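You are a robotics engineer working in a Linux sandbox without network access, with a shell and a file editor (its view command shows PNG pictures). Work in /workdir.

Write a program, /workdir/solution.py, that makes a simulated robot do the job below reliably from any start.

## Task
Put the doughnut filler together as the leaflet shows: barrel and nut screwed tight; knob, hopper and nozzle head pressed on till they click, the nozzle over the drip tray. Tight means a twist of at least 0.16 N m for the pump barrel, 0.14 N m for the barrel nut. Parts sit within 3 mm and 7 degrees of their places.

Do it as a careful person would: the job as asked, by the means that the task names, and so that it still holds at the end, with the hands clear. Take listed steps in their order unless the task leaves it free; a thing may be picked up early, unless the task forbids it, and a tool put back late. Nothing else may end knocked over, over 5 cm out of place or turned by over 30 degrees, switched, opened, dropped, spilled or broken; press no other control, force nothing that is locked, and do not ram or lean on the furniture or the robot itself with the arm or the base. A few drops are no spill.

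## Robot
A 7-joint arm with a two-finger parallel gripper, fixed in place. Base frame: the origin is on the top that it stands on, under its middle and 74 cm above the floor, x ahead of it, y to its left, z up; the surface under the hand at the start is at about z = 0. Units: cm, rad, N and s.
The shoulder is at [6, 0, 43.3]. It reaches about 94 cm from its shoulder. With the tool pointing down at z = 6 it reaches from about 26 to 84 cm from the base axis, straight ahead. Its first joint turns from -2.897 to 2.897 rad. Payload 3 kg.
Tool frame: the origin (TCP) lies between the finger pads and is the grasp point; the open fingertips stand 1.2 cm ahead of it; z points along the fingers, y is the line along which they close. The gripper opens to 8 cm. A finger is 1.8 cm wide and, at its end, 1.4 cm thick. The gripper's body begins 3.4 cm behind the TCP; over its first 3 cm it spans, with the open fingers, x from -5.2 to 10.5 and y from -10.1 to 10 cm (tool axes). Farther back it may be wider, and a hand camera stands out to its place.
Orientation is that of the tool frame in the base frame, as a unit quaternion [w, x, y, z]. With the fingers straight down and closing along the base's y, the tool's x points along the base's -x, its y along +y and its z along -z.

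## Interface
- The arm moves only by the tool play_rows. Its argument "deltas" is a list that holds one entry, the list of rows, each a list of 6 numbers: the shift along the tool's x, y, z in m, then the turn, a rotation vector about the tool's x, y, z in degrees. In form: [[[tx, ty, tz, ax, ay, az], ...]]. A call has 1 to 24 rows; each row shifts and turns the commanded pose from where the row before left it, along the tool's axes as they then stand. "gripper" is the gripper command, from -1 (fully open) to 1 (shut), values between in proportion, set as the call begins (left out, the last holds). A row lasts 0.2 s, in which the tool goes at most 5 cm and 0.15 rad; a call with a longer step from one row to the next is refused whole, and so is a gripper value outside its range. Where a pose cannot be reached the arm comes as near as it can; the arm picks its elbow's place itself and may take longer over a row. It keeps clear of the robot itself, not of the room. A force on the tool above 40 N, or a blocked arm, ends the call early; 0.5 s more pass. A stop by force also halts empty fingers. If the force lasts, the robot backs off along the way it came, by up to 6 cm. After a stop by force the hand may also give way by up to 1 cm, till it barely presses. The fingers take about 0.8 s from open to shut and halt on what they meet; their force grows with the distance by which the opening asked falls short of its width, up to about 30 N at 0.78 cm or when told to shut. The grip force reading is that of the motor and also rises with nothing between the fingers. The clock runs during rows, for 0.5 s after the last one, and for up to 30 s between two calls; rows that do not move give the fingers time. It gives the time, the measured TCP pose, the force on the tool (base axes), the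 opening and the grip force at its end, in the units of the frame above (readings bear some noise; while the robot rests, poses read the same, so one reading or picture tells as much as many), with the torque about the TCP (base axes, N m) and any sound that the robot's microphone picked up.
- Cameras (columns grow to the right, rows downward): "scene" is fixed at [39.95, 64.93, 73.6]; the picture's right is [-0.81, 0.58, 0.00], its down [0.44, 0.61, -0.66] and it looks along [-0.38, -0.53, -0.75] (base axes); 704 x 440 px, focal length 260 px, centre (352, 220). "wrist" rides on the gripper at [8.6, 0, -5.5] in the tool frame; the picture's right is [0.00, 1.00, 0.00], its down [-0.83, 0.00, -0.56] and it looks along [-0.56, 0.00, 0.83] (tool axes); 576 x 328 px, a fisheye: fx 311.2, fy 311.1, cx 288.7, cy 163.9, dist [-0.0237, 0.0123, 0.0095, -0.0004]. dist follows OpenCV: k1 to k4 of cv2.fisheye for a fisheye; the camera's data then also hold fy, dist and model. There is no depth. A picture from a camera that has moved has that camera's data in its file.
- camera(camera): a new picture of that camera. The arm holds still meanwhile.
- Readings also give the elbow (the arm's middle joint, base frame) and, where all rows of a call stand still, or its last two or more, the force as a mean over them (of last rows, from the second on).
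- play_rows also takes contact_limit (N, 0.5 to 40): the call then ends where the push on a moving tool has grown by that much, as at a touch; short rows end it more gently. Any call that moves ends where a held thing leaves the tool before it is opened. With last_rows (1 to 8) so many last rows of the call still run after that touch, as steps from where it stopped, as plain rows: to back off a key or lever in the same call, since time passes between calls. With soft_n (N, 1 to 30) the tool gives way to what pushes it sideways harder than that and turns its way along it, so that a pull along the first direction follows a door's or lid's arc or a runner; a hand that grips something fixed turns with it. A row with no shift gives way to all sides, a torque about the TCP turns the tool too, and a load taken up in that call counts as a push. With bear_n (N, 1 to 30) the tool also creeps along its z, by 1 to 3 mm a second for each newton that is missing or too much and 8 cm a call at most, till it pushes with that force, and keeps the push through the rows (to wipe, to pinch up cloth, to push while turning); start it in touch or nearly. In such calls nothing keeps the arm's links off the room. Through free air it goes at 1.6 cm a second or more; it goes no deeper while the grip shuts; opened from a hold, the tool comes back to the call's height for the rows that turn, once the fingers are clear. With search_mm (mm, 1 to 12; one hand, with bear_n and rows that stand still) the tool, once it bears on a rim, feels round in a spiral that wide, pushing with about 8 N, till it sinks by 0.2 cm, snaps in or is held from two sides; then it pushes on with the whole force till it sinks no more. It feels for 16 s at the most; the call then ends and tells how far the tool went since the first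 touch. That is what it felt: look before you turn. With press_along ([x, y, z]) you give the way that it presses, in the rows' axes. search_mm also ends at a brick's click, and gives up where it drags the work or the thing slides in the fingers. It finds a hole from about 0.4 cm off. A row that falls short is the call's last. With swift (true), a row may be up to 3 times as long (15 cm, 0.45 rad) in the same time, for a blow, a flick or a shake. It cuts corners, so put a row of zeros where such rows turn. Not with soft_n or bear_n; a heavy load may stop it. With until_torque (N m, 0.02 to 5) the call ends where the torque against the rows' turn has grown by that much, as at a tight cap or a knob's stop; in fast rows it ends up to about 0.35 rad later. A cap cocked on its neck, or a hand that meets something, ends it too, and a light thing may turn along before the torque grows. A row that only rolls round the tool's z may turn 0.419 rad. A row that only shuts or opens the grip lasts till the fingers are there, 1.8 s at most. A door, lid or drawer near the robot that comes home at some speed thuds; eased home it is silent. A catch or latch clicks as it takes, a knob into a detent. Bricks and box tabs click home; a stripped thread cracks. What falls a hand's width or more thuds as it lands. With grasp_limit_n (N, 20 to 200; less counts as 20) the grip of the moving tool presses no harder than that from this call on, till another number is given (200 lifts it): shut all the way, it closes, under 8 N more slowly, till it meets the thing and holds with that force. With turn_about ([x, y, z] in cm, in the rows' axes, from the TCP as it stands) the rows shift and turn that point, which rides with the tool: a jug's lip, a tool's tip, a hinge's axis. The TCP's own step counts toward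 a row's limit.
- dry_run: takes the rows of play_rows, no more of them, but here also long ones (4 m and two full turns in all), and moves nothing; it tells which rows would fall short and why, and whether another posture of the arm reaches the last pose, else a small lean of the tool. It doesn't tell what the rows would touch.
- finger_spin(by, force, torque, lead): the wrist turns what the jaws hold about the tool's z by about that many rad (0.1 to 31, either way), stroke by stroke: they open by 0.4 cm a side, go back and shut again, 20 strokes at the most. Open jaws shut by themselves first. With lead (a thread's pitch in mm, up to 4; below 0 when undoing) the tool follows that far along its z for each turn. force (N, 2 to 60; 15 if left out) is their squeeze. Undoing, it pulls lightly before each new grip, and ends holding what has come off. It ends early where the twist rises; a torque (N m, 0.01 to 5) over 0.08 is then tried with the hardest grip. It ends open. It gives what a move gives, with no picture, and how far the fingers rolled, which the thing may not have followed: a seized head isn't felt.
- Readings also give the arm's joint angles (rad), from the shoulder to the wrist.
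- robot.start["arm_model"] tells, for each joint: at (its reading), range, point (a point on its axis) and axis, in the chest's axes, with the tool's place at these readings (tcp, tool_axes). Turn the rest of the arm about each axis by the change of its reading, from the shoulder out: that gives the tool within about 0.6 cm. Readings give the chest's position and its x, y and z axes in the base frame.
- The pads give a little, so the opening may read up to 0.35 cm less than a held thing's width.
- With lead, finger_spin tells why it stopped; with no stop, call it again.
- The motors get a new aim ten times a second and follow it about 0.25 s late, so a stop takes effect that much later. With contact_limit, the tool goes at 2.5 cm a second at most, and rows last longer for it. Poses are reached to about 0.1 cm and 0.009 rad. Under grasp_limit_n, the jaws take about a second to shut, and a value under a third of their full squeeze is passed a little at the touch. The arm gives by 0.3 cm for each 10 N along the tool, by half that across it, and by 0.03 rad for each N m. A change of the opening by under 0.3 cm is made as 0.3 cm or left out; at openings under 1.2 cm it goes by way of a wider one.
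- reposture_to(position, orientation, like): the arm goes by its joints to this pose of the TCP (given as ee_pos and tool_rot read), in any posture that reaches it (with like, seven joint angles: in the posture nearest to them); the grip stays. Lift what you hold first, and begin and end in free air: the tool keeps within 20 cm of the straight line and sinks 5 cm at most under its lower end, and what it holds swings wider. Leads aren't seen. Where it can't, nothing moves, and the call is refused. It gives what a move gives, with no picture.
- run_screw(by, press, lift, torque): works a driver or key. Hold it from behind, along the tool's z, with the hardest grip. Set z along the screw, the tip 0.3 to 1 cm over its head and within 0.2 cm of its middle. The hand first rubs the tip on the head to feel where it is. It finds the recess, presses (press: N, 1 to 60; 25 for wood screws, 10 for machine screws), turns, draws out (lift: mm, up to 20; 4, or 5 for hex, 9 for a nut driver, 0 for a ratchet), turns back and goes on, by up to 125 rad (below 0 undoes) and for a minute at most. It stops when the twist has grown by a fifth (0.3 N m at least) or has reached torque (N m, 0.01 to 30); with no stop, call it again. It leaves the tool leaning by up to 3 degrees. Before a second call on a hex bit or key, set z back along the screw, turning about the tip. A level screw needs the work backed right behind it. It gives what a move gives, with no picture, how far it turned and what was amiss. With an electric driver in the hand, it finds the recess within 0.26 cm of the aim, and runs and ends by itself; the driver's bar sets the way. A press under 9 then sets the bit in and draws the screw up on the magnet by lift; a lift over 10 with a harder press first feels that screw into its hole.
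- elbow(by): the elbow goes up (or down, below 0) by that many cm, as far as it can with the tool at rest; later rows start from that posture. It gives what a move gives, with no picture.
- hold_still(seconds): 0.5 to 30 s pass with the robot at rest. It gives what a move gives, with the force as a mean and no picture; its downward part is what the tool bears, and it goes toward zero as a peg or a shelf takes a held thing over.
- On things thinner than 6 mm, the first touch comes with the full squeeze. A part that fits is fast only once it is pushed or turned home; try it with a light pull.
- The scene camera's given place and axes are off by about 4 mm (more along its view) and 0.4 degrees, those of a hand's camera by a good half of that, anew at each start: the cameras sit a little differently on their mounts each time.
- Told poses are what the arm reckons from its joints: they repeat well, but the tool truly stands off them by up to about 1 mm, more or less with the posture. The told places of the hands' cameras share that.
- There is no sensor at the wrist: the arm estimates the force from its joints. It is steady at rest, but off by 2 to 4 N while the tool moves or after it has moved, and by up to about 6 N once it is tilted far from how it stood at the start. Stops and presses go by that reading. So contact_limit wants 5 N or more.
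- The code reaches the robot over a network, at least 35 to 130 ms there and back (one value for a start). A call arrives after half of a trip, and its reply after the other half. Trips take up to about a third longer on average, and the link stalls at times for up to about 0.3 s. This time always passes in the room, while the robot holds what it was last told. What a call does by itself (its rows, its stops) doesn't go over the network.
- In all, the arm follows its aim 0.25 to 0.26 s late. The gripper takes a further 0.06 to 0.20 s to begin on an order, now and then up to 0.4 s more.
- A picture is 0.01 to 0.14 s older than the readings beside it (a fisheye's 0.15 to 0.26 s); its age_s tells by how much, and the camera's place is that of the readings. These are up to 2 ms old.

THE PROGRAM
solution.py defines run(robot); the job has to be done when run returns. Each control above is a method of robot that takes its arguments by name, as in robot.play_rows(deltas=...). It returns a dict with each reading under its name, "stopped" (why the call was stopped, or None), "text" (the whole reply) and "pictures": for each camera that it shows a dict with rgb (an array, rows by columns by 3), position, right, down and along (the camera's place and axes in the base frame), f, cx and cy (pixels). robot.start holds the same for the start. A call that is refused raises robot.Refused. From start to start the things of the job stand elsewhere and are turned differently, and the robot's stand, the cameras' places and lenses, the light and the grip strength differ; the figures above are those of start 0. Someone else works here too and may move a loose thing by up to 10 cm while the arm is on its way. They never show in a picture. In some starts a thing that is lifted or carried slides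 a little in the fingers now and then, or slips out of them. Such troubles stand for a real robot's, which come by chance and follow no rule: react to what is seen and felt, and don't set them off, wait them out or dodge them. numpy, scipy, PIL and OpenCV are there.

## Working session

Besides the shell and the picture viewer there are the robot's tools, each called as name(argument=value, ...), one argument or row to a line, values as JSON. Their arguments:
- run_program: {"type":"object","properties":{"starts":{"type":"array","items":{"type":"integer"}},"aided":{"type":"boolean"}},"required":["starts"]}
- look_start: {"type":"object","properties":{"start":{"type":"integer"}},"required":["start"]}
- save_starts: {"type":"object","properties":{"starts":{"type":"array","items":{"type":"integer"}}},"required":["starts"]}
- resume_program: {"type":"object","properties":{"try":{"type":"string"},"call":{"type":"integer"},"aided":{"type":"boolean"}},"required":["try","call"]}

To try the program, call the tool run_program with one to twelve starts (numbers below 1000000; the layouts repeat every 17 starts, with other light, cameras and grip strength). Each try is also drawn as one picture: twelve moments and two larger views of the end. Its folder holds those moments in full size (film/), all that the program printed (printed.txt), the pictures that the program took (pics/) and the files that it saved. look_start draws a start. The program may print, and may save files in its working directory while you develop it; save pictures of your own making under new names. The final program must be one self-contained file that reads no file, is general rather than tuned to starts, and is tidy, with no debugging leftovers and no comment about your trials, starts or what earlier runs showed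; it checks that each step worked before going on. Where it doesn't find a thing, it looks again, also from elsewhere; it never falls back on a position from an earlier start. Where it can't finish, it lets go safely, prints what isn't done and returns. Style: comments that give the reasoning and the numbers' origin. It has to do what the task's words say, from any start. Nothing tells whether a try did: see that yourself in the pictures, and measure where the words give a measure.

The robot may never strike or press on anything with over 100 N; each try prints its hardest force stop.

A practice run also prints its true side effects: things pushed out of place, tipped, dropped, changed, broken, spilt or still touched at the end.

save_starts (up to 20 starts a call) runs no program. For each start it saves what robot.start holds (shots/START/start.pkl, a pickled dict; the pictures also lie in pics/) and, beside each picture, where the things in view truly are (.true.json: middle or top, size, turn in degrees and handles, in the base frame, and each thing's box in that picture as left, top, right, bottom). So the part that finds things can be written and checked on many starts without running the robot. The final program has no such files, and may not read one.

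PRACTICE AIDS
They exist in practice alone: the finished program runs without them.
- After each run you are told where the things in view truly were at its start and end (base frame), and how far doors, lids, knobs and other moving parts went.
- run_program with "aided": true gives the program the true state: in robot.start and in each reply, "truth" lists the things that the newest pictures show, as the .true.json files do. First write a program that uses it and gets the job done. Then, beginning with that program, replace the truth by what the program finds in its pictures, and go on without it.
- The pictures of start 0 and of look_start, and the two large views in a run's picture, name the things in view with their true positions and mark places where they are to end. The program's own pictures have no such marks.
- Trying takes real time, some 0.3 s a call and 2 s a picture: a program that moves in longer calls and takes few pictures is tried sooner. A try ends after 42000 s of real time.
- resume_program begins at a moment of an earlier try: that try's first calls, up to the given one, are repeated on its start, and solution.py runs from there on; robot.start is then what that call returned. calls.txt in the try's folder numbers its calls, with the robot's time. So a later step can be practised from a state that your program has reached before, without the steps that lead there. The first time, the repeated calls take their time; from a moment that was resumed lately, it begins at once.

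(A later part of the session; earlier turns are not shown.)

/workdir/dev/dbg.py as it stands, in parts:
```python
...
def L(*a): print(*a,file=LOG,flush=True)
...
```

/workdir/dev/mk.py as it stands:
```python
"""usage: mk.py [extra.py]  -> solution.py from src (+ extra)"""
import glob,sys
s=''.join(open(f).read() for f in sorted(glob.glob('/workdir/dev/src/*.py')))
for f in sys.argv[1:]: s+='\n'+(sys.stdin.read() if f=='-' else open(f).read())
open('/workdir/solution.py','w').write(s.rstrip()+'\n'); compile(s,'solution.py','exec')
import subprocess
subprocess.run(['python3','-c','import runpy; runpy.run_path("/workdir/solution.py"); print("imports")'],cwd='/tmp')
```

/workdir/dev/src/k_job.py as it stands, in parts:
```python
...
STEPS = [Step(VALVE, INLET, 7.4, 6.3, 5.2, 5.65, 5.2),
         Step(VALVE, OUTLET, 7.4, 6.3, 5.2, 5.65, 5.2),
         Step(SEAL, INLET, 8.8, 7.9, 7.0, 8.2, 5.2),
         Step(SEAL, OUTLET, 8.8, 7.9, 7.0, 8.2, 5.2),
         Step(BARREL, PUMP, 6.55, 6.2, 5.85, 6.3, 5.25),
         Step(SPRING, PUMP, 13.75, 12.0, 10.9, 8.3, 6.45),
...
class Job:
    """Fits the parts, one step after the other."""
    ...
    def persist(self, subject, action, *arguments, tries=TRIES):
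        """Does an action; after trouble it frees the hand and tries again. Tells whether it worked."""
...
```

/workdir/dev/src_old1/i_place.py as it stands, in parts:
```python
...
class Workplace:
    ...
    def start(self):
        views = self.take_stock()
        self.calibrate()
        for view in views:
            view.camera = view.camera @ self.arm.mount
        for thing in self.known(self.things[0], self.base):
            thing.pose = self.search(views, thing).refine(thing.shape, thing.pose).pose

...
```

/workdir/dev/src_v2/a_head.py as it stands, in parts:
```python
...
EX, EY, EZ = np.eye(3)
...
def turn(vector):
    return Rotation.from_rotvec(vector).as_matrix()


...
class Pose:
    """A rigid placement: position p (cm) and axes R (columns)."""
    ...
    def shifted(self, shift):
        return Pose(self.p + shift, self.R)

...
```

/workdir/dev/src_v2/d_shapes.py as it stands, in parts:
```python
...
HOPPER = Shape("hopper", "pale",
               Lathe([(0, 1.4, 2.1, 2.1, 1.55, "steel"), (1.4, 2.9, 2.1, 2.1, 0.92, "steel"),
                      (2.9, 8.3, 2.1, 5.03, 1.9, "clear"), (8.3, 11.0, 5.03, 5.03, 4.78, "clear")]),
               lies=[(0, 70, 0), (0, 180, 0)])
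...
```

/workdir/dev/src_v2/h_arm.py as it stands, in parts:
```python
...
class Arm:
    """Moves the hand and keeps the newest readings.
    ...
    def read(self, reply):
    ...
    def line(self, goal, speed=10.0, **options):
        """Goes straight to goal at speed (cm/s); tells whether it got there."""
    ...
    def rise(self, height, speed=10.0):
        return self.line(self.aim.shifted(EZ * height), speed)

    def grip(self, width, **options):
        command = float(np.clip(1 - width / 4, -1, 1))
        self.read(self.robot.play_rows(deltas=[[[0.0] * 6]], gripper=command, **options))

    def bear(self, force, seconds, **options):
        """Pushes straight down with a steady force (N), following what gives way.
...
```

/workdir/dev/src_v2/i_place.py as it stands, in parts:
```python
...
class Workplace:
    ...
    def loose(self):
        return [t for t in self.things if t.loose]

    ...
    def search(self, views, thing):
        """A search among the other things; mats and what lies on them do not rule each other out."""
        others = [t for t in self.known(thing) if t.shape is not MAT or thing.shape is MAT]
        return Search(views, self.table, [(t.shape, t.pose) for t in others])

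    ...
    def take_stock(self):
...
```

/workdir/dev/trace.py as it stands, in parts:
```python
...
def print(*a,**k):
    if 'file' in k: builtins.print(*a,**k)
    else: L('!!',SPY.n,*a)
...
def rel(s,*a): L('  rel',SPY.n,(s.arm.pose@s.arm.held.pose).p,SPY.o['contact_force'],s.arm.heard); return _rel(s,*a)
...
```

```bash
cd /workdir && ./sm 075; python3 - <<'E'
import glob,re
for d in sorted(glob.glob('runs/0[67]*')):
    if d[5:8]<'066': continue
    try: A=open(d+'/all.txt').read().splitlines(); G=open(d+'/log.txt').read().splitlines()
    except: continue
    steps=[(int(l.split()[1]),' '.join(l.split()[2:-1])) for l in G if l.startswith('==')]
    for i,l in enumerate(A):
        if re.search(r'force on the tool|exceed|above 40|blocked',l):
            n=int(l.split()[0]); st=[s for k,s in steps if k<=n]
            print(d[5:],st[-1:] )
            for x in A[i-1:i+1]: print('   ',re.sub(r' q \[.*','',x).replace(', ',',')[:210])
E
```

```text
075_start500: !! 116 seal ring: it is no longer where it was seen|!! 238 seal ring: it is nowhere to be seen|!! 654 The filler is put together.|END 13 654 1235.3|
075_start507: !! 230 pump barrel: it slipped out of the fingers|!! 356 piston: it slipped out of the fingers|!! 674 The filler is put together.|END 13 674 1329.7|
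075_start510: !! 175 seal ring: it is no longer where it was seen|!! 639 The filler is put together.|END 13 639 1240.5|
066_start413 ['seal ring']
    127 play_r {'contact_limit': 31} t225.9 p[35.11,28.46,7.88] F[-5.8,-1.2,15.6] Mz-0.02 w3.43/0  
    128 play_r {'contact_limit': 31} t227.4 p[35.17,28.53,7.31] F[-0.1,1.6,6.3] Mz0.04 w3.43/0 stopped in row 5: the force on the tool passed its limit at 72 N (the readings are from after the stop) 
066_start417 ['nozzle head']
    582 play_r {'contact_limit': 6} t1110.8 p[47.07,36.26,10.03] F[1.9,3.3,-8.9] Mz0.24 w4.29/41 stopped in row 17: touch 
    583 play_r {'bear_n': 28,'press_along': [0.12172349768059113,0.002084569984990281,0.9847604543283308]} t1112.2 p[47.06,36.27,9.46] F[0.3,1.9,-5.3] Mz0.22 w4.29/41 stopped in row 5: the force on the tool passed 
067_start413 []
    62 play_r {'contact_limit': 31} t308.3 p[35.13,28.43,7.3] F[-5.4,-3.4,22.9] Mz0.18 w3.83/0  
    63 play_r  t309.6 p[35.17,28.41,7.32] F[-0.1,0.8,1.7] Mz-0.07 w3.83/0 stopped in row 4: the force on the tool passed its limit at 40 N (the readings are from after the stop) 
067_start413 []
    68 play_r {'contact_limit': 31} t315.6 p[35.03,28.44,7.3] F[-6.6,-2.7,23.3] Mz0.06 w3.23/0  
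    69 play_r  t316.9 p[35.0,28.39,7.32] F[-1.6,2.1,-0.2] Mz0.02 w3.23/0 stopped in row 4: the force on the tool passed its limit at 40 N (the readings are from after the stop) 
067_start413 []
    127 play_r {'contact_limit': 31} t397.6 p[35.13,28.52,7.31] F[-6.8,-2.2,23.8] Mz0.06 w3.83/0  
    128 play_r  t398.8 p[35.11,28.51,7.35] F[-2.7,2.7,0.3] Mz0.02 w3.83/0 stopped in row 4: the force on the tool passed its limit at 55 N (the readings are from after the stop) 
067_start413 []
    138 play_r {'contact_limit': 31} t412.3 p[35.2,28.58,7.3] F[-8.4,-3.8,21.6] Mz0.07 w3.43/0  
    139 play_r  t413.6 p[35.19,28.57,7.32] F[-3.7,1.1,-1.0] Mz0.09 w3.43/0 stopped in row 4: the force on the tool passed its limit at 40 N (the readings are from after the stop) 
067_start413 []
    165 play_r  t450.1 p[35.15,28.48,7.95] F[0.4,0.8,0.8] Mz0.02 w3.43/0  
    166 play_r {'contact_limit': 25} t451.6 p[35.06,28.49,7.34] F[0.4,1.8,0.7] Mz0.07 w3.43/0 stopped in row 6: the force on the tool passed its limit at 40 N (the readings are from after the stop) 
067_start413 []
    192 play_r {'contact_limit': 31} t487.3 p[35.08,28.41,7.3] F[-8.0,-4.3,21.6] Mz0.12 w3.83/0  
    193 play_r  t488.5 p[35.06,28.38,7.32] F[-3.2,-0.2,-0.8] Mz0.02 w3.83/0 stopped in row 4: the force on the tool passed its limit at 40 N (the readings are from after the stop) 
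067_start413 []
    229 play_r  t537.5 p[35.2,28.39,7.94] F[-4.4,1.0,1.3] Mz0.19 w3.43/0  
    230 play_r {'contact_limit': 25} t539.4 p[35.26,28.46,7.43] F[0.0,2.3,0.8] Mz0.09 w3.43/0 stopped in row 6: the force on the tool passed its limit at 40 N (the readings are from after the stop) 
067_start413 []
    361 play_r {'contact_limit': 31} t724.9 p[34.99,28.55,7.29] F[-9.9,-1.3,26.2] Mz0.06 w3.83/0  
    362 play_r  t726.2 p[35.02,28.56,7.31] F[-2.2,0.8,2.6] Mz0.06 w3.83/0 stopped in row 4: the force on the tool passed its limit at 44 N (the readings are from after the stop) 
067_start413 []
    371 play_r {'gripper': 0.15000000000000002} t736.9 p[35.19,28.36,7.97] F[-0.1,1.0,1.3] Mz-0.1 w3.43/0  
    372 play_r {'contact_limit': 31} t738.6 p[35.19,28.39,7.34] F[0.7,1.2,1.2] Mz0.07 w3.43/0 stopped in row 6: the force on the tool passed its limit at 40 N (the readings are from after the stop) 
067_start413 []
    382 play_r {'gripper': 0.050000000000000044} t751.8 p[35.08,28.44,7.92] F[-0.6,0.3,1.2] Mz0.01 w3.83/0  
    383 play_r {'contact_limit': 31} t753.4 p[35.08,28.41,7.35] F[-0.6,0.5,0.0] Mz0.19 w3.83/0 stopped in row 6: the force on the tool passed its limit at 40 N (the readings are from after the stop) 
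067_start413 []
    441 play_r {'contact_limit': 25} t837.9 p[35.19,28.51,7.31] F[-2.6,-1.2,15.6] Mz0.08 w3.43/0  
    442 play_r  t839.0 p[35.2,28.49,7.33] F[-1.1,0.5,0.7] Mz0.05 w3.43/0 stopped in row 3: the force on the tool passed its limit at 40 N (the readings are from after the stop) 
067_start413 []
    446 play_r {'gripper': 0.050000000000000044} t843.2 p[35.1,28.43,7.95] F[-0.2,3.4,1.0] Mz0.02 w3.83/0  
    447 play_r {'contact_limit': 31} t845.6 p[35.12,28.5,7.32] F[-0.5,1.9,1.1] Mz-0.01 w3.83/0 stopped in row 9: the force on the tool passed its limit at 70 N (the readings are from after the stop) 
067_start413 []
    456 play_r {'gripper': 0.15000000000000002} t857.3 p[35.09,28.32,7.99] F[-2.0,2.8,0.2] Mz0.07 w3.43/0  
    457 play_r {'contact_limit': 31} t859.4 p[35.06,28.38,7.34] F[-0.8,2.2,-0.7] Mz-0.06 w3.43/0 stopped in row 8: the force on the tool passed its limit at 51 N (the readings are from after the stop) 
067_start413 []
    478 play_r {'contact_limit': 31} t888.2 p[35.08,28.53,7.31] F[-7.0,-3.5,26.5] Mz0.06 w3.46/0  
    479 play_r  t889.5 p[35.1,28.55,7.32] F[-0.5,1.9,1.0] Mz0.16 w3.43/0 stopped in row 4: the force on the tool passed its limit at 40 N (the readings are from after the stop) 
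067_start413 []
    499 play_r {'gripper': 0.15000000000000002} t917.2 p[35.12,28.42,7.93] F[-2.2,1.3,0.3] Mz0.02 w3.43/0  
    500 play_r {'contact_limit': 31} t919.0 p[35.12,28.48,7.33] F[-2.1,0.9,1.0] Mz0.02 w3.43/0 stopped in row 6: the force on the tool passed its limit at 40 N (the readings are from after the stop) 
067_start413 []
    520 play_r {'gripper': 0.15000000000000002} t946.8 p[35.22,28.43,7.93] F[-1.2,0.7,-1.7] Mz-0.08 w3.43/0  
    521 play_r {'contact_limit': 31} t948.4 p[35.18,28.42,7.31] F[-2.0,2.1,-0.2] Mz0.09 w3.43/0 stopped in row 5: the force on the tool passed its limit at 40 N (the readings are from after the stop) 
067_start413 []
    542 play_r {'contact_limit': 31} t978.0 p[35.15,28.38,7.3] F[-6.5,-4.3,25.3] Mz0.1 w3.46/0  
    543 play_r  t979.2 p[35.13,28.36,7.31] F[-2.1,-0.4,3.4] Mz0.03 w3.43/0 stopped in row 4: the force on the tool passed its limit at 40 N (the readings are from after the stop) 
068_start413 []
    14 play_r {'contact_limit': 31} t247.2 p[35.61,27.98,7.42] F[-0.9,-2.4,20.1] Mz-0.03 w3.43/0  
    15 play_r  t248.3 p[35.54,28.0,7.44] F[-0.2,2.8,1.2] Mz-0.03 w3.4/0 stopped in row 3: the force on the tool passed its limit at 40 N (the readings are from after the stop) 
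068_start413 []
    60 play_r {'contact_limit': 31} t325.9 p[35.8,28.18,7.43] F[-3.4,0.0,16.6] Mz0.07 w3.43/0  
    61 play_r  t327.1 p[35.78,28.15,7.45] F[-1.6,4.0,-0.1] Mz-0.03 w3.43/0 stopped in row 3: the force on the tool passed its limit at 40 N (the readings are from after the stop) 
068_start413 []
    79 play_r {'contact_limit': 31} t358.0 p[34.52,28.75,7.43] F[-9.7,-2.1,25.0] Mz0.07 w3.43/0  
    80 play_r  t359.2 p[34.5,28.72,7.46] F[-2.6,1.5,-0.1] Mz0.11 w3.43/0 stopped in row 4: the force on the tool passed its limit at 40 N (the readings are from after the stop) 
068_start413 []
    92 play_r {'contact_limit': 31} t380.5 p[35.57,27.89,7.41] F[-6.5,0.2,21.4] Mz0.11 w3.43/0  
    93 play_r  t381.6 p[35.55,27.87,7.43] F[0.0,0.6,2.2] Mz0.13 w3.43/0 stopped in row 3: the force on the tool passed its limit at 40 N (the readings are from after the stop) 
068_start413 []
    102 play_r {'contact_limit': 31} t398.8 p[35.82,27.98,7.34] F[-4.4,-2.6,19.3] Mz0.16 w3.43/0  
    103 play_r  t400.0 p[35.77,27.94,7.37] F[1.1,2.1,-0.3] Mz-0.04 w3.43/0 stopped in row 3: the force on the tool passed its limit at 40 N (the readings are from after the stop) 
068_start413 []
    112 play_r {'contact_limit': 31} t415.7 p[34.42,28.62,7.4] F[-8.0,-3.2,22.1] Mz0.1 w3.43/0  
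    113 play_r  t416.9 p[34.41,28.6,7.42] F[-2.8,1.0,1.0] Mz0.0 w3.43/0 stopped in row 3: the force on the tool passed its limit at 40 N (the readings are from after the stop) 
068_start413 []
    116 play_r {'contact_limit': 31} t421.8 p[35.17,28.59,7.31] F[-4.8,-3.1,20.5] Mz0.08 w3.46/1  
    117 play_r  t422.9 p[35.17,28.6,7.33] F[-0.9,-0.4,0.6] Mz0.03 w3.43/1 stopped in row 3: the force on the tool passed its limit at 40 N (the readings are from after the stop) 
068_start413 []
    159 play_r {'contact_limit': 31} t497.1 p[34.44,28.8,7.42] F[-5.9,-6.5,22.7] Mz0.11 w3.43/0  
    160 play_r  t498.2 p[34.44,28.88,7.41] F[-0.9,2.8,2.3] Mz0.09 w3.43/0 stopped in row 3: the force on the tool passed its limit at 40 N (the readings are from after the stop) 
068_start413 []
    190 play_r {'contact_limit': 31} t550.9 p[34.6,28.91,7.42] F[-8.0,-0.2,21.8] Mz0.09 w3.43/0  
    191 play_r  t552.1 p[34.57,28.89,7.44] F[-2.1,0.5,1.1] Mz0.09 w3.43/0 stopped in row 4: the force on the tool passed its limit at 40 N (the readings are from after the stop) 
068_start413 []
    203 play_r {'contact_limit': 31} t572.4 p[35.64,27.77,7.43] F[-6.2,-2.5,21.8] Mz0.08 w3.43/0  
    204 play_r  t573.5 p[35.6,27.75,7.46] F[-1.0,3.5,-1.0] Mz0.05 w3.43/0 stopped in row 4: the force on the tool passed its limit at 40 N (the readings are from after the stop) 
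068_start413 []
    249 play_r {'contact_limit': 31} t650.8 p[35.98,28.34,7.42] F[-3.8,-3.4,20.1] Mz0.05 w3.43/1  
    250 play_r  t652.0 p[35.97,28.33,7.44] F[-0.6,1.8,-0.2] Mz0.0 w3.43/0 stopped in row 4: the force on the tool passed its limit at 40 N (the readings are from after the stop) 
068_start413 []
    252 play_r  t655.1 p[34.5,28.92,8.19] F[-2.2,1.8,0.6] Mz0.06 w3.43/0  
    253 play_r {'contact_limit': 31} t657.2 p[34.52,28.93,7.43] F[-1.7,3.6,0.1] Mz0.13 w3.43/0 stopped in row 8: the force on the tool passed its limit at 40 N (the readings are from after the stop) 
068_start413 []
    261 play_r  t669.0 p[34.33,28.8,8.02] F[-1.6,1.9,1.5] Mz0.11 w3.43/0  
    262 play_r {'contact_limit': 31} t670.7 p[34.37,28.79,7.38] F[-2.7,1.8,0.5] Mz-0.04 w3.43/0 stopped in row 6: the force on the tool passed its limit at 40 N (the readings are from after the stop) 
068_start413 []
    303 play_r  t741.6 p[35.65,27.85,8.12] F[-0.5,1.5,-0.3] Mz0.13 w3.43/0  
    304 play_r {'contact_limit': 31} t743.6 p[35.63,27.75,7.35] F[-2.0,2.2,1.3] Mz0.05 w3.43/0 stopped in row 7: the force on the tool passed its limit at 40 N (the readings are from after the stop) 
068_start413 []
    304 play_r {'contact_limit': 31} t743.6 p[35.63,27.75,7.35] F[-2.0,2.2,1.3] Mz0.05 w3.43/0 stopped in row 7: the force on the tool passed its limit at 40 N (the readings are from after the stop) 
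    305 play_r  t744.4 p[35.65,27.78,7.36] F[-0.7,2.3,5.1] Mz-0.07 w3.43/0 stopped in row 2: the force on the tool passed its limit at 40 N (the readings are from after the stop) 
068_start413 []
    332 play_r {'contact_limit': 31} t790.5 p[35.02,28.35,7.29] F[-6.4,-4.9,22.7] Mz0.11 w3.46/1  
    333 play_r  t791.5 p[35.01,28.35,7.39] F[-2.3,-1.4,2.4] Mz0.02 w3.43/0 stopped in row 3: the force on the tool passed its limit at 48 N (the readings are from after the stop) 
068_start413 []
    338 play_r  t798.4 p[34.2,28.78,7.94] F[-0.8,2.8,-0.9] Mz0.02 w3.43/0  
    339 play_r {'contact_limit': 31} t799.9 p[34.22,28.73,7.37] F[0.0,2.5,-0.1] Mz0.05 w3.43/0 stopped in row 5: the force on the tool passed its limit at 40 N (the readings are from after the stop) 
068_start413 []
    345 play_r {'contact_limit': 31} t811.3 p[34.53,28.55,7.44] F[-8.0,-4.7,21.1] Mz0.02 w3.43/0  
    346 play_r  t812.4 p[34.44,28.51,7.46] F[-1.7,1.2,-1.1] Mz0.04 w3.43/0 stopped in row 3: the force on the tool passed its limit at 40 N (the readings are from after the stop) 
068_start413 []
    370 play_r {'contact_limit': 31} t851.6 p[34.47,28.98,7.34] F[-5.2,-2.8,18.6] Mz0.1 w3.43/0  
    371 play_r  t852.8 p[34.47,28.89,7.37] F[-1.7,0.2,0.8] Mz0.1 w3.43/0 stopped in row 3: the force on the tool passed its limit at 40 N (the readings are from after the stop) 
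068_start413 []
    410 play_r {'contact_limit': 31} t919.3 p[35.12,28.65,7.34] F[-5.7,-4.1,21.4] Mz0.05 w3.43/0  
    411 play_r  t920.5 p[35.07,28.63,7.34] F[-2.0,1.1,-0.1] Mz-0.08 w3.43/0 stopped in row 4: the force on the tool passed its limit at 40 N (the readings are from after the stop) 
068_start413 []
    416 play_r  t927.7 p[34.51,28.77,7.96] F[-1.7,1.4,-0.8] Mz0.06 w3.43/0  
    417 play_r {'contact_limit': 31} t929.5 p[34.44,28.75,7.37] F[-1.9,0.5,1.4] Mz0.07 w3.43/0 stopped in row 6: the force on the tool passed its limit at 40 N (the readings are from after the stop) 
068_start413 []
    423 play_r {'contact_limit': 31} t940.6 p[34.5,28.58,7.41] F[-9.5,-1.8,22.9] Mz0.02 w3.43/0  
    424 play_r  t941.8 p[34.48,28.55,7.46] F[-2.9,1.9,0.7] Mz0.09 w3.43/0 stopped in row 4: the force on the tool passed its limit at 40 N (the readings are from after the stop) 
068_start413 []
    439 play_r {'contact_limit': 31} t966.1 p[34.65,29.01,7.42] F[-6.9,-0.5,20.1] Mz0.26 w3.43/0  
    440 play_r  t967.3 p[34.68,28.99,7.44] F[-1.8,2.9,0.8] Mz0.11 w3.43/0 stopped in row 4: the force on the tool passed its limit at 40 N (the readings are from after the stop) 
068_start413 []
    479 play_r {'contact_limit': 31} t1034.3 p[34.29,28.86,7.34] F[-7.6,-0.1,20.3] Mz0.01 w3.43/0  
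    480 play_r  t1035.5 p[34.25,28.85,7.38] F[-1.5,1.8,-0.4] Mz0.06 w3.43/0 stopped in row 3: the force on the tool passed its limit at 40 N (the readings are from after the stop) 
068_start413 []
    501 play_r {'contact_limit': 31} t1072.2 p[34.62,28.78,7.42] F[-6.2,-4.7,21.6] Mz0.12 w3.46/1  
    502 play_r  t1073.5 p[34.62,28.79,7.44] F[-1.1,-0.2,-0.2] Mz0.15 w3.43/0 stopped in row 4: the force on the tool passed its limit at 40 N (the readings are from after the stop) 
068_start413 []
    511 play_r {'contact_limit': 31} t1089.4 p[34.48,28.7,7.36] F[-5.8,-2.5,22.3] Mz0.09 w3.4/0  
    512 play_r  t1090.6 p[34.48,28.7,7.38] F[-0.8,2.4,2.3] Mz0.14 w3.43/0 stopped in row 4: the force on the tool passed its limit at 40 N (the readings are from after the stop) 
068_start413 []
    557 play_r {'contact_limit': 31} t1168.3 p[34.25,28.78,7.36] F[-6.5,-1.9,21.3] Mz0.05 w3.43/0  
    558 play_r  t1169.5 p[34.23,28.75,7.39] F[-1.7,3.7,0.8] Mz0.16 w3.43/0 stopped in row 4: the force on the tool passed its limit at 40 N (the readings are from after the stop) 
068_start413 []
    570 play_r {'contact_limit': 31} t1190.5 p[35.83,27.86,7.34] F[-6.7,-2.7,21.9] Mz0.13 w3.46/1  
    571 play_r  t1191.7 p[35.84,27.85,7.37] F[-1.8,1.9,1.5] Mz0.09 w3.43/0 stopped in row 3: the force on the tool passed its limit at 40 N (the readings are from after the stop) 
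068_start413 []
    577 play_r {'contact_limit': 31} t1201.1 p[35.41,27.9,7.39] F[-5.5,-2.1,20.6] Mz0.1 w3.43/0  
    578 play_r  t1202.2 p[35.39,27.85,7.43] F[0.0,1.2,-1.0] Mz0.01 w3.43/0 stopped in row 4: the force on the tool passed its limit at 40 N (the readings are from after the stop) 
068_start413 []
    616 play_r  t1267.3 p[35.8,27.91,8.15] F[-3.2,2.6,0.2] Mz0.06 w3.43/0  
< truncated lines 150-225 >
...0.4,4.2] Mz0.02 w3.43/0 stopped in row 1: the force on the tool passed its limit at 53 N (the readings are from after the stop) 
069_start413 []
    45 play_r {'contact_limit': 31} t294.8 p[35.8,28.18,7.42] F[-5.3,-3.4,18.9] Mz0.12 w3.4/0  
    46 play_r  t295.6 p[35.82,28.13,7.49] F[-1.8,0.5,-1.9] Mz-0.07 w3.43/0 stopped in row 1: the force on the tool passed its limit at 68 N (the readings are from after the stop) 
069_start413 []
    76 play_r {'contact_limit': 31} t342.6 p[35.91,28.44,7.42] F[-5.7,-2.8,22.4] Mz0.12 w3.43/0  
    77 play_r  t343.4 p[35.95,28.49,7.42] F[0.4,2.4,3.8] Mz-0.06 w3.43/0 stopped in row 1: the force on the tool passed its limit at 85 N (the readings are from after the stop) 
069_start413 []
    82 play_r  t350.5 p[35.08,28.31,8.01] F[-1.7,1.6,1.2] Mz-0.06 w3.43/0  
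    83 play_r {'contact_limit': 31} t352.2 p[34.98,28.24,7.33] F[-1.6,1.2,0.1] Mz0.06 w3.43/0 stopped in row 6: the force on the tool passed its limit at 40 N (the readings are from after the stop) 
069_start413 []
    92 play_r {'contact_limit': 31} t368.0 p[35.57,27.88,7.42] F[-4.2,-2.7,20.1] Mz0.21 w3.43/0  
    93 play_r  t368.8 p[35.53,27.92,7.54] F[-1.5,2.9,0.2] Mz-0.06 w3.43/0 stopped in row 1: the force on the tool passed its limit at 40 N (the readings are from after the stop) 
069_start413 []
    108 play_r {'contact_limit': 31} t395.3 p[35.74,28.12,7.42] F[-5.6,-0.9,23.4] Mz0.11 w3.43/1  
    109 play_r  t396.1 p[35.78,28.22,7.41] F[0.5,5.8,2.8] Mz-0.06 w3.43/0 stopped in row 1: the force on the tool passed its limit at 48 N (the readings are from after the stop) 
069_start413 []
    121 play_r {'contact_limit': 31} t415.8 p[35.84,28.18,7.4] F[-5.9,-4.2,20.6] Mz0.18 w3.43/0  
    122 play_r  t416.6 p[35.79,28.19,7.45] F[-2.5,-0.6,0.6] Mz0.01 w3.43/0 stopped in row 2: the force on the tool passed its limit at 50 N (the readings are from after the stop) 
069_start413 []
    203 play_r {'contact_limit': 31} t550.3 p[34.56,28.63,7.44] F[-5.9,-2.5,22.4] Mz0.1 w3.46/0  
    204 play_r  t551.1 p[34.63,28.7,7.45] F[-0.6,0.7,3.3] Mz-0.01 w3.43/0 stopped in row 1: the force on the tool passed its limit at 58 N (the readings are from after the stop) 
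069_start413 []
    212 play_r  t563.8 p[35.61,27.87,8.19] F[-1.2,3.9,-1.3] Mz-0.03 w3.43/0  
    213 play_r {'contact_limit': 31} t565.8 p[35.61,27.88,7.47] F[-2.9,2.4,-0.8] Mz-0.04 w3.43/0 stopped in row 7: the force on the tool passed its limit at 40 N (the readings are from after the stop) 
069_start413 []
    243 play_r {'contact_limit': 31} t613.5 p[35.73,28.3,7.41] F[-4.3,-2.3,21.4] Mz0.13 w3.43/1  
    244 play_r  t614.4 p[35.69,28.32,7.43] F[-1.0,2.8,1.1] Mz-0.07 w3.46/0 stopped in row 2: the force on the tool passed its limit at 40 N (the readings are from after the stop) 
069_start413 []
    274 play_r {'contact_limit': 31} t663.9 p[35.86,28.09,7.42] F[-5.6,-1.0,21.8] Mz0.09 w3.43/0  
    275 play_r  t664.8 p[35.87,28.13,7.42] F[-0.8,3.7,3.5] Mz-0.02 w3.43/0 stopped in row 2: the force on the tool passed its limit at 62 N (the readings are from after the stop) 
069_start413 []
    275 play_r  t664.8 p[35.87,28.13,7.42] F[-0.8,3.7,3.5] Mz-0.02 w3.43/0 stopped in row 2: the force on the tool passed its limit at 62 N (the readings are from after the stop) 
    276 play_r  t665.3 p[35.84,28.12,7.45] F[-2.5,4.9,0.4] Mz0.05 w3.43/0 stopped in row 1: the force on the tool passed its limit at 40 N (the readings are from after the stop) 
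069_start413 []
    287 play_r {'contact_limit': 31} t682.8 p[35.17,28.57,7.3] F[-3.8,-4.2,20.4] Mz0.09 w3.43/0  
    288 play_r  t683.6 p[35.15,28.56,7.34] F[0.2,0.2,0.5] Mz0.18 w3.43/0 stopped in row 1: the force on the tool passed its limit at 67 N (the readings are from after the stop) 
069_start413 []
    306 play_r {'contact_limit': 31} t714.0 p[35.82,28.47,7.42] F[-6.0,-2.7,20.6] Mz0.11 w3.43/0  
    307 play_r  t714.9 p[35.78,28.48,7.45] F[-2.7,0.9,0.8] Mz-0.04 w3.43/0 stopped in row 2: the force on the tool passed its limit at 40 N (the readings are from after the stop) 
069_start413 []
    330 play_r  t750.4 p[35.17,28.31,8.02] F[-1.2,0.0,0.8] Mz0.03 w3.43/0  
    331 play_r {'contact_limit': 31} t752.2 p[35.15,28.29,7.32] F[-2.1,1.8,0.5] Mz0.14 w3.43/0 stopped in row 7: the force on the tool passed its limit at 40 N (the readings are from after the stop) 
069_start413 []
    367 play_r {'contact_limit': 31} t807.4 p[35.71,28.13,7.41] F[-4.7,-3.0,21.9] Mz0.21 w3.46/1  
    368 play_r  t808.2 p[35.73,28.04,7.48] F[-1.5,0.8,1.4] Mz0.0 w3.43/0 stopped in row 2: the force on the tool passed its limit at 62 N (the readings are from after the stop) 
069_start413 []
    374 play_r {'contact_limit': 31} t817.9 p[34.5,28.73,7.44] F[-6.1,-2.3,20.6] Mz0.1 w3.43/0  
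    375 play_r  t818.7 p[34.52,28.74,7.46] F[-1.1,2.1,0.5] Mz0.08 w3.43/0 stopped in row 1: the force on the tool passed its limit at 40 N (the readings are from after the stop) 
069_start413 []
    390 play_r {'contact_limit': 31} t841.9 p[34.41,28.71,7.43] F[-6.1,-2.2,21.2] Mz0.17 w3.43/0  
    391 play_r  t842.7 p[34.39,28.71,7.46] F[-1.5,1.4,-1.5] Mz0.06 w3.43/0 stopped in row 1: the force on the tool passed its limit at 61 N (the readings are from after the stop) 
069_start413 []
    409 play_r {'contact_limit': 31} t871.8 p[35.12,28.48,7.31] F[-8.4,-2.3,23.7] Mz0.06 w3.43/0  
    410 play_r  t872.7 p[35.08,28.49,7.4] F[-3.2,2.7,-0.1] Mz-0.01 w3.43/0 stopped in row 2: the force on the tool passed its limit at 59 N (the readings are from after the stop) 
069_start413 []
    416 play_r {'contact_limit': 31} t881.7 p[35.83,28.07,7.41] F[-3.7,-1.8,23.0] Mz0.12 w3.46/1  
    417 play_r  t882.9 p[35.8,28.16,7.44] F[-3.4,0.9,9.8] Mz0.08 w3.43/0 stopped in row 2: the force on the tool passed its limit at 40 N (the readings are from after the stop) 
069_start413 []
    437 play_r  t913.0 p[34.69,28.91,8.14] F[0.1,1.8,-0.8] Mz0.16 w3.43/0  
    438 play_r {'contact_limit': 31} t914.9 p[34.7,28.89,7.46] F[-0.5,0.2,0.6] Mz0.04 w3.43/0 stopped in row 7: the force on the tool passed its limit at 40 N (the readings are from after the stop) 
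069_start413 []
    485 play_r  t989.7 p[35.13,28.45,8.03] F[1.1,1.3,-1.3] Mz0.13 w3.43/0  
    486 play_r {'contact_limit': 31} t991.6 p[35.14,28.46,7.32] F[-1.8,1.9,1.5] Mz-0.01 w3.43/0 stopped in row 7: the force on the tool passed its limit at 40 N (the readings are from after the stop) 
069_start413 []
    492 play_r {'contact_limit': 31} t1000.8 p[35.68,27.9,7.42] F[-5.4,-1.8,21.5] Mz0.16 w3.43/1  
    493 play_r  t1001.7 p[35.67,27.95,7.5] F[-1.7,3.2,0.3] Mz0.06 w3.43/0 stopped in row 2: the force on the tool passed its limit at 48 N (the readings are from after the stop) 
069_start413 []
    508 play_r {'contact_limit': 31} t1026.9 p[35.84,28.25,7.42] F[-2.9,-2.7,21.2] Mz0.21 w3.46/1  
    509 play_r  t1027.8 p[35.86,28.2,7.45] F[0.4,1.8,1.6] Mz-0.01 w3.43/0 stopped in row 2: the force on the tool passed its limit at 54 N (the readings are from after the stop) 
069_start413 []
    526 play_r  t1054.5 p[35.75,28.27,8.06] F[-1.9,1.1,-0.1] Mz0.06 w3.43/0  
    527 play_r {'contact_limit': 31} t1056.5 p[35.81,28.29,7.46] F[-4.2,2.0,3.9] Mz0.02 w3.43/0 stopped in row 7: the force on the tool passed its limit at 40 N (the readings are from after the stop) 
069_start413 []
    575 play_r {'contact_limit': 31} t1132.4 p[34.47,28.64,7.43] F[-8.4,-2.4,20.4] Mz0.13 w3.46/1  
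    576 play_r  t1133.2 p[34.6,28.68,7.41] F[-8.7,-0.9,32.6] Mz0.14 w3.43/0 stopped in row 1: the force on the tool passed its limit at 67 N (the readings are from after the stop) 
069_start413 []
    576 play_r  t1133.2 p[34.6,28.68,7.41] F[-8.7,-0.9,32.6] Mz0.14 w3.43/0 stopped in row 1: the force on the tool passed its limit at 67 N (the readings are from after the stop) 
    577 play_r  t1133.8 p[34.58,28.67,7.4] F[-1.1,3.0,4.4] Mz0.02 w3.43/0 stopped in row 1: the force on the tool passed its limit at 40 N (the readings are from after the stop) 
069_start413 []
    596 play_r  t1164.3 p[35.15,28.55,8.05] F[-1.4,2.0,2.0] Mz0.13 w3.43/0  
    597 play_r {'contact_limit': 31} t1166.1 p[35.17,28.58,7.33] F[-2.4,0.9,0.7] Mz0.06 w3.43/0 stopped in row 7: the force on the tool passed its limit at 40 N (the readings are from after the stop) 
069_start413 []
    602 play_r  t1172.8 p[35.83,28.06,8.07] F[-2.5,3.0,0.1] Mz0.09 w3.43/0  
    603 play_r {'contact_limit': 31} t1174.8 p[35.83,28.08,7.42] F[-2.5,2.6,1.4] Mz0.04 w3.43/0 stopped in row 8: the force on the tool passed its limit at 40 N (the readings are from after the stop) 
069_start413 []
    605 play_r  t1177.1 p[34.44,28.61,8.18] F[-1.3,0.8,0.4] Mz0.11 w3.43/0  
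    606 play_r {'contact_limit': 31} t1179.0 p[34.36,28.55,7.48] F[0.0,0.9,1.0] Mz0.1 w3.43/0 stopped in row 7: the force on the tool passed its limit at 40 N (the readings are from after the stop) 
069_start413 []
    620 play_r  t1200.4 p[34.74,29.11,8.1] F[-0.5,1.1,0.0] Mz0.0 w3.43/0  
    621 play_r {'contact_limit': 31} t1202.2 p[34.78,29.04,7.44] F[-0.9,0.8,-0.6] Mz0.09 w3.43/0 stopped in row 7: the force on the tool passed its limit at 40 N (the readings are from after the stop) 
069_start413 []
    663 play_r {'contact_limit': 31} t1270.1 p[35.69,28.12,7.44] F[-6.0,-2.1,22.9] Mz0.0 w3.43/0  
    664 play_r  t1270.9 p[35.68,28.22,7.48] F[-0.8,3.9,2.4] Mz0.05 w3.43/0 stopped in row 1: the force on the tool passed its limit at 56 N (the readings are from after the stop) 
069_start413 []
    664 play_r  t1270.9 p[35.68,28.22,7.48] F[-0.8,3.9,2.4] Mz0.05 w3.43/0 stopped in row 1: the force on the tool passed its limit at 56 N (the readings are from after the stop) 
    665 play_r  t1271.7 p[35.69,28.21,7.45] F[0.3,3.1,2.1] Mz-0.07 w3.43/0 stopped in row 1: the force on the tool passed its limit at 40 N (the readings are from after the stop) 
069_start413 []
    676 play_r {'contact_limit': 31} t1289.1 p[35.77,28.18,7.44] F[-5.3,-2.0,19.5] Mz0.11 w3.43/1  
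    677 play_r  t1289.9 p[35.74,28.23,7.48] F[-3.7,1.5,0.0] Mz0.0 w3.43/0 stopped in row 2: the force on the tool passed its limit at 62 N (the readings are from after the stop) 
069_start413 []
    692 play_r {'contact_limit': 31} t1313.9 p[35.82,28.19,7.42] F[-6.6,-0.9,25.0] Mz0.15 w3.43/0  
    693 play_r  t1314.8 p[35.85,28.22,7.41] F[0.0,4.2,5.5] Mz0.01 w3.43/0 stopped in row 2: the force on the tool passed its limit at 70 N (the readings are from after the stop) 
069_start413 []
    701 play_r  t1325.9 p[35.12,28.35,8.07] F[0.1,0.9,0.1] Mz0.01 w3.43/0  
    702 play_r {'contact_limit': 31} t1327.7 p[35.13,28.25,7.32] F[-0.3,0.5,0.0] Mz0.06 w3.43/0 stopped in row 7: the force on the tool passed its limit at 40 N (the readings are from after the stop) 
069_start413 []
    729 play_r {'contact_limit': 31} t1371.1 p[34.71,28.92,7.42] F[-2.2,-3.3,18.0] Mz0.09 w3.43/0  
    730 play_r  t1371.9 p[34.7,29.0,7.46] F[0.4,2.9,0.4] Mz0.07 w3.43/0 stopped in row 1: the force on the tool passed its limit at 58 N (the readings are from after the stop) 
069_start413 []
    733 play_r {'contact_limit': 31} t1376.4 p[35.19,28.27,7.31] F[-5.2,-3.2,20.1] Mz0.16 w3.43/0  
    734 play_r  t1377.3 p[35.18,28.29,7.32] F[0.4,1.2,0.2] Mz0.16 w3.43/0 stopped in row 2: the force on the tool passed its limit at 45 N (the readings are from after the stop) 
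069_start413 []
    794 play_r {'contact_limit': 31} t1471.9 p[35.26,28.5,7.31] F[-6.4,-0.6,21.6] Mz0.08 w3.43/0  
    795 play_r  t1472.7 p[35.26,28.5,7.39] F[-1.1,3.3,-0.8] Mz0.03 w3.43/0 stopped in row 2: the force on the tool passed its limit at 96 N (the readings are from after the stop) 
069_start413 []
    801 play_r {'contact_limit': 31} t1481.7 p[35.76,27.87,7.42] F[-4.3,-2.8,24.1] Mz0.19 w3.43/1  
    802 play_r  t1482.6 p[35.78,27.83,7.46] F[-0.1,2.2,0.6] Mz0.03 w3.43/0 stopped in row 2: the force on the tool passed its limit at 40 N (the readings are from after the stop) 
069_start413 []
    832 play_r {'contact_limit': 31} t1528.4 p[35.73,28.22,7.43] F[-3.7,-0.9,20.9] Mz0.15 w3.43/0  
    833 play_r  t1529.2 p[35.72,28.26,7.45] F[-4.9,2.0,10.0] Mz-0.06 w3.43/0 stopped in row 2: the force on the tool passed its limit at 69 N (the readings are from after the stop) 
069_start413 []
    848 play_r {'contact_limit': 31} t1552.7 p[35.89,28.37,7.41] F[-4.5,-0.9,20.1] Mz0.04 w3.46/2  
    849 play_r  t1553.5 p[35.85,28.47,7.42] F[-2.5,3.4,7.8] Mz0.03 w3.43/0 stopped in row 2: the force on the tool passed its limit at 59 N (the readings are from after the stop) 
069_start413 []
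    893 play_r  t1621.3 p[35.79,27.89,8.22] F[-0.4,3.3,0.0] Mz0.04 w3.43/0  
    894 play_r {'contact_limit': 31} t1623.2 p[35.74,27.91,7.44] F[-1.3,3.8,2.5] Mz-0.1 w3.43/0 stopped in row 7: the force on the tool passed its limit at 40 N (the readings are from after the stop) 
069_start413 []
    918 play_r {'contact_limit': 31} t1662.7 p[35.26,28.5,7.33] F[-7.3,1.2,22.3] Mz0.11 w3.43/1  
    919 play_r  t1663.5 p[35.24,28.54,7.38] F[-1.0,5.3,-0.8] Mz0.09 w3.43/0 stopped in row 2: the force on the tool passed its limit at 66 N (the readings are from after the stop) 
069_start413 []
    931 play_r {'contact_limit': 31} t1682.5 p[34.44,28.63,7.44] F[-7.2,-1.9,24.8] Mz0.23 w3.43/0  
    932 play_r  t1683.3 p[34.43,28.66,7.47] F[-1.9,2.6,-0.3] Mz0.08 w3.43/0 stopped in row 1: the force on the tool passed its limit at 40 N (the readings are from after the stop) 
070_start419 ['hopper']
    467 play_r {'contact_limit': 25} t956.1 p[31.14,-10.55,18.5] F[-0.9,1.3,12.5] Mz0.02 w7.99/1  
    468 play_r {'contact_limit': 30} t958.1 p[31.08,-10.56,18.36] F[-2.7,0.7,12.8] Mz0.04 w7.95/0 stopped in row 6: the force on the tool passed its limit at 53 N (the readings are from after the stop) {'heard': 's
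071_start423 ['hopper']
    514 play_r {'contact_limit': 25} t1011.8 p[30.63,16.27,18.54] F[-1.5,0.2,12.5] Mz0.07 w8.01/0  
    515 play_r {'contact_limit': 30} t1014.3 p[30.63,16.25,18.46] F[-0.2,-0.3,9.1] Mz0.0 w7.98/0 stopped in row 9: the force on the tool passed its limit at 49 N (the readings are from after the stop) {'heard': 'sn
071_start424 ['seal ring']
    190 play_r {'contact_limit': 10} t336.3 p[10.0,25.63,2.16] F[-0.8,-2.7,-0.5] Mz0.19 w6.37/0  
    191 play_r {'gripper': 0.0793760971944929} t337.3 p[10.0,25.71,2.28] F[-2.1,-2.5,2.8] Mz0.14 w3.74/3 stopped in row 1: the force on the tool passed its limit at 40 N (the readings are from after the stop) 
071_start424 ['seal ring']
    269 play_r {'contact_limit': 8} t482.5 p[43.47,4.35,7.31] F[-1.8,-1.1,-0.8] Mz0.07 w3.41/0 stopped in row 7: touch 
    270 play_r  t483.2 p[43.4,4.34,7.3] F[0.0,-2.3,-0.3] Mz0.04 w3.41/0 stopped in row 1: the force on the tool passed its limit at 40 N (the readings are from after the stop) 
071_start424 ['hopper']
    639 play_r {'contact_limit': 25} t1244.4 p[31.13,18.34,18.48] F[-1.0,-1.9,3.1] Mz0.05 w8.0/0  
    640 play_r {'contact_limit': 30} t1246.5 p[31.15,18.38,18.35] F[-0.7,-1.9,2.2] Mz-0.01 w7.98/0 stopped in row 8: the force on the tool passed its limit at 40 N (the readings are from after the stop) {'heard': '
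```

```bash
cd /workdir && for r in 075_start507 075_start500; do n=$(grep -E '^  press' runs/$r/log.txt | sed -n '3,$p' | tail -1 | awk '{print $2}'); grep -E '^  press' runs/$r/log.txt | tr '\n' '|'; echo; awk -v a=$((n-9)) -v b=$n '$1>=a && $1<=b && $2!="camera"' runs/$r/all.txt | sed 's/ q \[.*//; s/, /,/g' | cut -c1-170; done
```

```text
  press 175 0.00 |  press 212 0.00 |  press 576 0.07 |  press 582 -0.01 snap|
573 play_r {'contact_limit': 10} t1154.0 p[18.19,32.01,20.07] F[0.7,0.3,-1.3] Mz0.23 w7.97/0  
574 play_r {'contact_limit': 25} t1157.8 p[18.26,32.07,18.37] F[0.4,-1.0,19.1] Mz0.14 w7.97/0  
575 play_r  t1159.9 p[18.14,31.97,18.82] F[0.4,1.1,-0.8] Mz0.03 w7.97/0  
576 play_r  t1160.9 p[18.12,31.87,22.6] F[2.9,1.0,-1.4] Mz0.13 w7.97/0  
577 play_r {'gripper': -1.0} t1161.8 p[18.14,31.9,22.59] F[2.8,0.9,-1.0] Mz0.13 w7.97/0  
578 repost  t1162.6 p[18.14,31.9,22.6] F[2.9,1.0,-1.1] Mz0.13 w7.97/0  
579 play_r {'contact_limit': 10} t1164.2 p[18.13,32.01,20.07] F[1.7,0.4,0.1] Mz0.13 w7.97/0  
580 play_r {'contact_limit': 33} t1168.1 p[18.23,32.0,18.29] F[2.5,-6.7,26.8] Mz0.1 w7.97/0  {'heard': 'snap'}
581 play_r  t1170.5 p[18.21,31.95,18.58] F[2.7,1.3,0.0] Mz0.08 w7.97/0  
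582 play_r  t1171.4 p[18.18,31.99,22.55] F[2.4,-1.5,-0.8] Mz0.03 w7.97/0  
  press 206 0.08 |  press 288 0.10 |  press 587 0.11 |  press 593 0.05 snap|
584 play_r {'contact_limit': 10} t1107.2 p[43.0,7.25,20.05] F[-0.6,0.0,2.0] Mz0.18 w7.97/0  
585 play_r {'contact_limit': 25} t1111.0 p[43.15,7.31,18.41] F[-1.3,0.3,19.5] Mz0.12 w7.97/0  
586 play_r  t1113.2 p[43.01,7.29,18.91] F[0.0,0.8,1.2] Mz0.06 w7.97/0  
587 play_r  t1114.2 p[42.98,7.28,22.74] F[-1.4,0.0,0.1] Mz0.12 w7.97/0  
588 play_r {'gripper': -1.0} t1115.1 p[42.99,7.28,22.72] F[-1.5,0.0,0.2] Mz0.12 w7.97/0  
589 repost  t1115.9 p[43.02,7.28,22.6] F[-1.5,0.1,0.4] Mz0.11 w7.97/0  
590 play_r {'contact_limit': 10} t1117.5 p[43.02,7.3,20.07] F[-0.6,0.1,1.4] Mz0.07 w7.97/0  
591 play_r {'contact_limit': 33} t1121.5 p[43.07,7.26,18.35] F[-7.8,-3.7,30.2] Mz0.21 w7.97/0  {'heard': 'snap'}
592 play_r  t1123.9 p[42.96,7.28,18.77] F[-1.1,-0.3,1.2] Mz0.1 w7.97/0  
593 play_r  t1124.8 p[42.92,7.25,22.57] F[-1.0,1.1,1.1] Mz0.06 w7.97/0  
```

```bash
cd /workdir && cut -c1-200 dev/x_press.py | head -20; awk '$1>=560 && $1<=566 && $2!="camera"' runs/075_start507/all.txt | sed 's/, /,/g' | cut -c1-200; grep -A8 "== .* hopper [0-9]" runs/075_start507/log.txt | grep -E "pick|rel" | cut -c1-120
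```

```text
import re
def job(r):
    r.step=-1
    r.start=dict(r.start); r.start['pictures']={c:r.r.camera(camera=c)['pictures'][c] for c in('wrist',)}
    arm=Arm(r); top=arm.pose; rng=np.random.default_rng(2); y0=bearing(-top.R[:,0])
    def at(z,d=0,yaw=0,lean=0): return Pose([*(top.p[:2]+d),z-1.2],hand_axes(y0+yaw,lean))@Pose([-PAD*np.sign(lean),0,-1.2])
    def spike():
        m=re.search(r'limit at (\d+)',arm.stopped); return int(m.group(1)) if m else 0
    arm.line(at(6.6),0.8,contact_limit=31); arm.rise(1.5,2.0)
    res={}
    for rep in range(60):
        for F,l,v in CONDS:
            d=rng.normal(0,0.06,2); yaw=rng.uniform(-0.4,0.4)
            arm.line(at(8.0,d,yaw,l))
            arm.line(at(7.4-GIVE*F,d,yaw,l),0.8,contact_limit=F+3); a=spike(); z=arm.pose.p[2]-at(7.4,d,yaw,l).p[2]; f=r.o['contact_force'][2]
            arm.rise(1.5 if v<5 else 4.9,v); b=spike()
            if b: arm.rise(1.0,2.0)
            res.setdefault((F,l,v),[]).append((a,b,z,f))
    for k,v in res.items():
        v=np.array(v); L(k,'down',v[v[:,0]>0,0],'up',v[v[:,1]>0,1],'z %.2f F %.0f'%(v[:,2].mean(),v[:,3].mean()))
560 play_r  t1128.0 p[6.64,63.66,22.67] F[0.9,0.5,-3.6] Mz0.12 w0.24/40   q [ 1.59  0.53 -0.04  1.88  0.03  0.73 -1.84]
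561 repost  t1130.3 p[19.48,36.66,22.69] F[1.0,1.7,-1.9] Mz-0.03 w0.24/40   q [ 1.15 -0.04  0.07  2.76 -0.    0.42 -1.66]
563 play_r  t1131.6 p[19.49,36.71,20.48] F[1.6,0.7,-2.9] Mz0.17 w0.24/40   q [ 1.14  0.04  0.07  2.75  0.01  0.35 -1.67]
564 play_r {'contact_limit': 6} t1136.1 p[19.53,36.65,16.46] F[1.6,-0.9,-1.9] Mz0.23 w0.24/40 stopped in row 19: touch  q [ 1.14  0.18  0.07  2.74 -0.04  0.23 -1.64]
565 play_r {'gripper': 0.665} t1137.2 p[19.53,36.66,16.46] F[1.2,0.3,0.1] Mz0.17 w1.34/0   q [ 1.14  0.18  0.07  2.74 -0.04  0.23 -1.64]
566 play_r  t1138.6 p[19.5,36.6,22.63] F[1.6,0.4,-1.5] Mz0.05 w1.34/0   q [ 1.12 -0.03  0.1   2.76  0.02  0.42 -1.68]
 pick 560 lean0 cost 0.0 0.0 0.0 w0.24 to [18.15 31.96  6.3 ]
  rel 564 [18.17 31.91  6.28] [1.6, -0.9, -1.9] 
```

```bash
cd /workdir && cat > dev/x_hop.py <<'E'
import re
def job(r):
    r.step=-1
    r.start=dict(r.start); r.start['pictures']={c:r.r.camera(camera=c)['pictures'][c] for c in('wrist',)}
    arm=Arm(r); rng=np.random.default_rng(2); wall=arm.pose; c0=np.array([18.17,31.99]); res={}
    def centre():
        T={t['name']:t for t in r.r.camera(camera='wrist')['truth']}; return np.array(T['hopper']['centre']) if 'hopper' in T else None
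    def spike():
        m=re.search(r'limit at (\d+)',arm.stopped); return int(m.group(1)) if m else 0
    h0=centre(); d=np.zeros(2); miss=0
    try:
      for rep in range(REPS):
        for name in CONDS:
            arm.grip(1.34); arm.rise(5); arm.grip(8); e=rng.normal(0,.04,2); R=turn(EZ*rng.uniform(-.5,.5))@wall.R
            at=lambda z:Pose([*(c0+d+e),18.3+z],R)
            arm.line(at(2.5)); arm.line(at(0.5),3); arm.heard=''; S=[]
            def go(*a,**k): arm.line(*a,**k); S.append(spike())
            if name=='A': go(at(-.9),.8,contact_limit=33)
            else:
                go(at(-.3),.8,contact_limit=15)
                if 'snap' in arm.heard: name+='early'
                elif name=='B': go(at(-.9),.15)
                elif name=='C': arm.bear(28,2); S.append(spike())
                elif name=='D':
                    for z in np.arange(.39,.95,.09):
                        if 'snap' not in arm.heard: go(at(-z),.2)
            f=r.o['contact_force'][2]; ok='snap' in arm.heard
            arm.line(at(.4),.8); S.append(spike()); arm.line(at(3))
            res.setdefault(name,[]).append((max(S),f,ok)); miss=0 if ok else miss+1
            if miss>5: L('no snaps'); return
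            w=wall.shifted([*d,-.18]); arm.line(w.shifted(EZ*5)); arm.grip(2); arm.line(w,5); arm.grip(0)
            arm.line(w.shifted(EZ*1.2),1,contact_limit=36); a=(r.o['contact_force'][2],arm.pose.p[2]-w.p[2])
            arm.line(w.shifted(EZ*.15),1.2,contact_limit=6); h=centre()
            if rep<1: L(name,'pull',np.round(a,1),h-h0,arm.heard)
            if h is not None and np.linalg.norm((h-h0)[:2]-d)>.25: d=(h-h0)[:2]
    finally:
      for k,v in res.items():
        v=np.array(v); L(k,len(v),'snaps',int(v[:,2].sum()),'spikes',v[v[:,0]>0,0],'F %.0f'%v[:,1].mean())
E
echo "REPS=20; CONDS='ABCD'" | python3 dev/mk.py dev/dbg.py dev/x_hop.py -
```

```text
imports
```

resume_program(
  try="075_start507",
  call=564,
  aided=true,
)

```text
start 507: the program ran to its end; ended at 1291 s after 96 calls; force stops 0; side effects: none; picture: runs/076_start507/film.png
truly, at the start (base frame, cm): filler base middle [21.9, 23.3, 3.7], turned -45.0 degrees; valve middle [16.7, 8.0, 1.8], turned -57.0 degrees; seal ring middle [-9.9, 60.1, 0.5], turned -128.0 degrees; valve middle [41.3, 23.9, 1.8], turned 45.0 degrees; seal ring middle [-19.7, 44.9, 0.5], turned -168.0 degrees; hopper lid middle [39.9, 9.8, 2.2], turned 164.0 degrees; spring middle [21.3, 40.5, 2.6], turned 124.0 degrees; piston middle [47.6, -17.8, 4.5], turned 64.0 degrees; dose ring middle [35.5, -1.0, 1.1], turned -46.0 degrees; hopper middle [7.8, 59.0, 6.0], turned -64.0 degrees; nozzle head middle [34.2, 30.2, 2.3], turned 66.0 degrees; pump barrel middle [18.1, -9.8, 2.0], turned 59.0 degrees; barrel nut middle [46.5, -1.0, 1.3], turned -49.0 degrees; pump knob middle [35.7, 42.3, 1.5], turned 165.0 degrees; leaflet middle [60.4, 26.3, 13.3], turned -45.0 degrees; drying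 mat middle [44.9, 3.9, 0.3], turned -45.0 degrees
truly, at the end (base frame, cm): filler base middle [21.9, 23.3, 3.7], turned -45.0 degrees; valve middle [31.4, 18.9, 7.0], turned 18.0 degrees; seal ring middle [18.2, 32.0, 5.7], turned 113.0 degrees; valve middle [18.3, 32.1, 7.0], turned -121.0 degrees; seal ring middle [31.4, 19.0, 5.7], turned -135.0 degrees; hopper lid middle [39.9, 9.8, 2.2], turned 164.0 degrees; spring middle [25.9, 24.5, 9.0], turned 124.0 degrees; piston middle [25.8, 24.5, 16.0], turned 145.0 degrees; dose ring middle [25.7, 24.5, 14.9], turned -16.0 degrees; hopper middle [9.1, 58.1, 6.0], turned -4.0 degrees; nozzle head middle [34.2, 30.2, 2.3], turned 66.0 degrees; pump barrel middle [25.7, 24.5, 9.5], turned 141.0 degrees; barrel nut middle [25.7, 24.5, 13.5], turned -4.0 degrees; pump knob middle [25.8, 24.5, 21.0], turned 90.0 degrees; drying mat middle [2.5, 46.3, 0.3], turned -45.0 degrees; leaflet middle [60.4, 26.3, 13.3], turned -45.0 degrees
```

```bash
cd /workdir && python3 - <<'E'
s=open('dev/x_hop.py').read()
a=s.index('def job(r):'); b=s.index('    def centre():')
s=s[:a]+'''class Done(Exception): pass
def job(r):
    r.step=-1; J=Job(r); W=J.work; W.take_stock(); rel=J.handler.release
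    def release(pose,way):
        if J.arm.held.shape is HOPPER and pose.p[2]>5:
            J.arm.held=None; exp(r,J.arm,pose.p[:2]); raise Done
        rel(pose,way)
    J.handler.release=release
    try:
        for i in (0,2,10): J.persist('x',J.fit_part,STEPS[i],[t for t in W.loose() if t.shape is STEPS[i].shape][0])
    except Done: pass
def exp(r,arm,c0):
    rng=np.random.default_rng(2); wall=arm.pose; res={}
'''+s[b:]
open('dev/x_hop.py','w').write(s)
E
echo "REPS=20; CONDS='ABCD'" | python3 dev/mk.py dev/dbg.py dev/x_hop.py -
```

```text
imports
```

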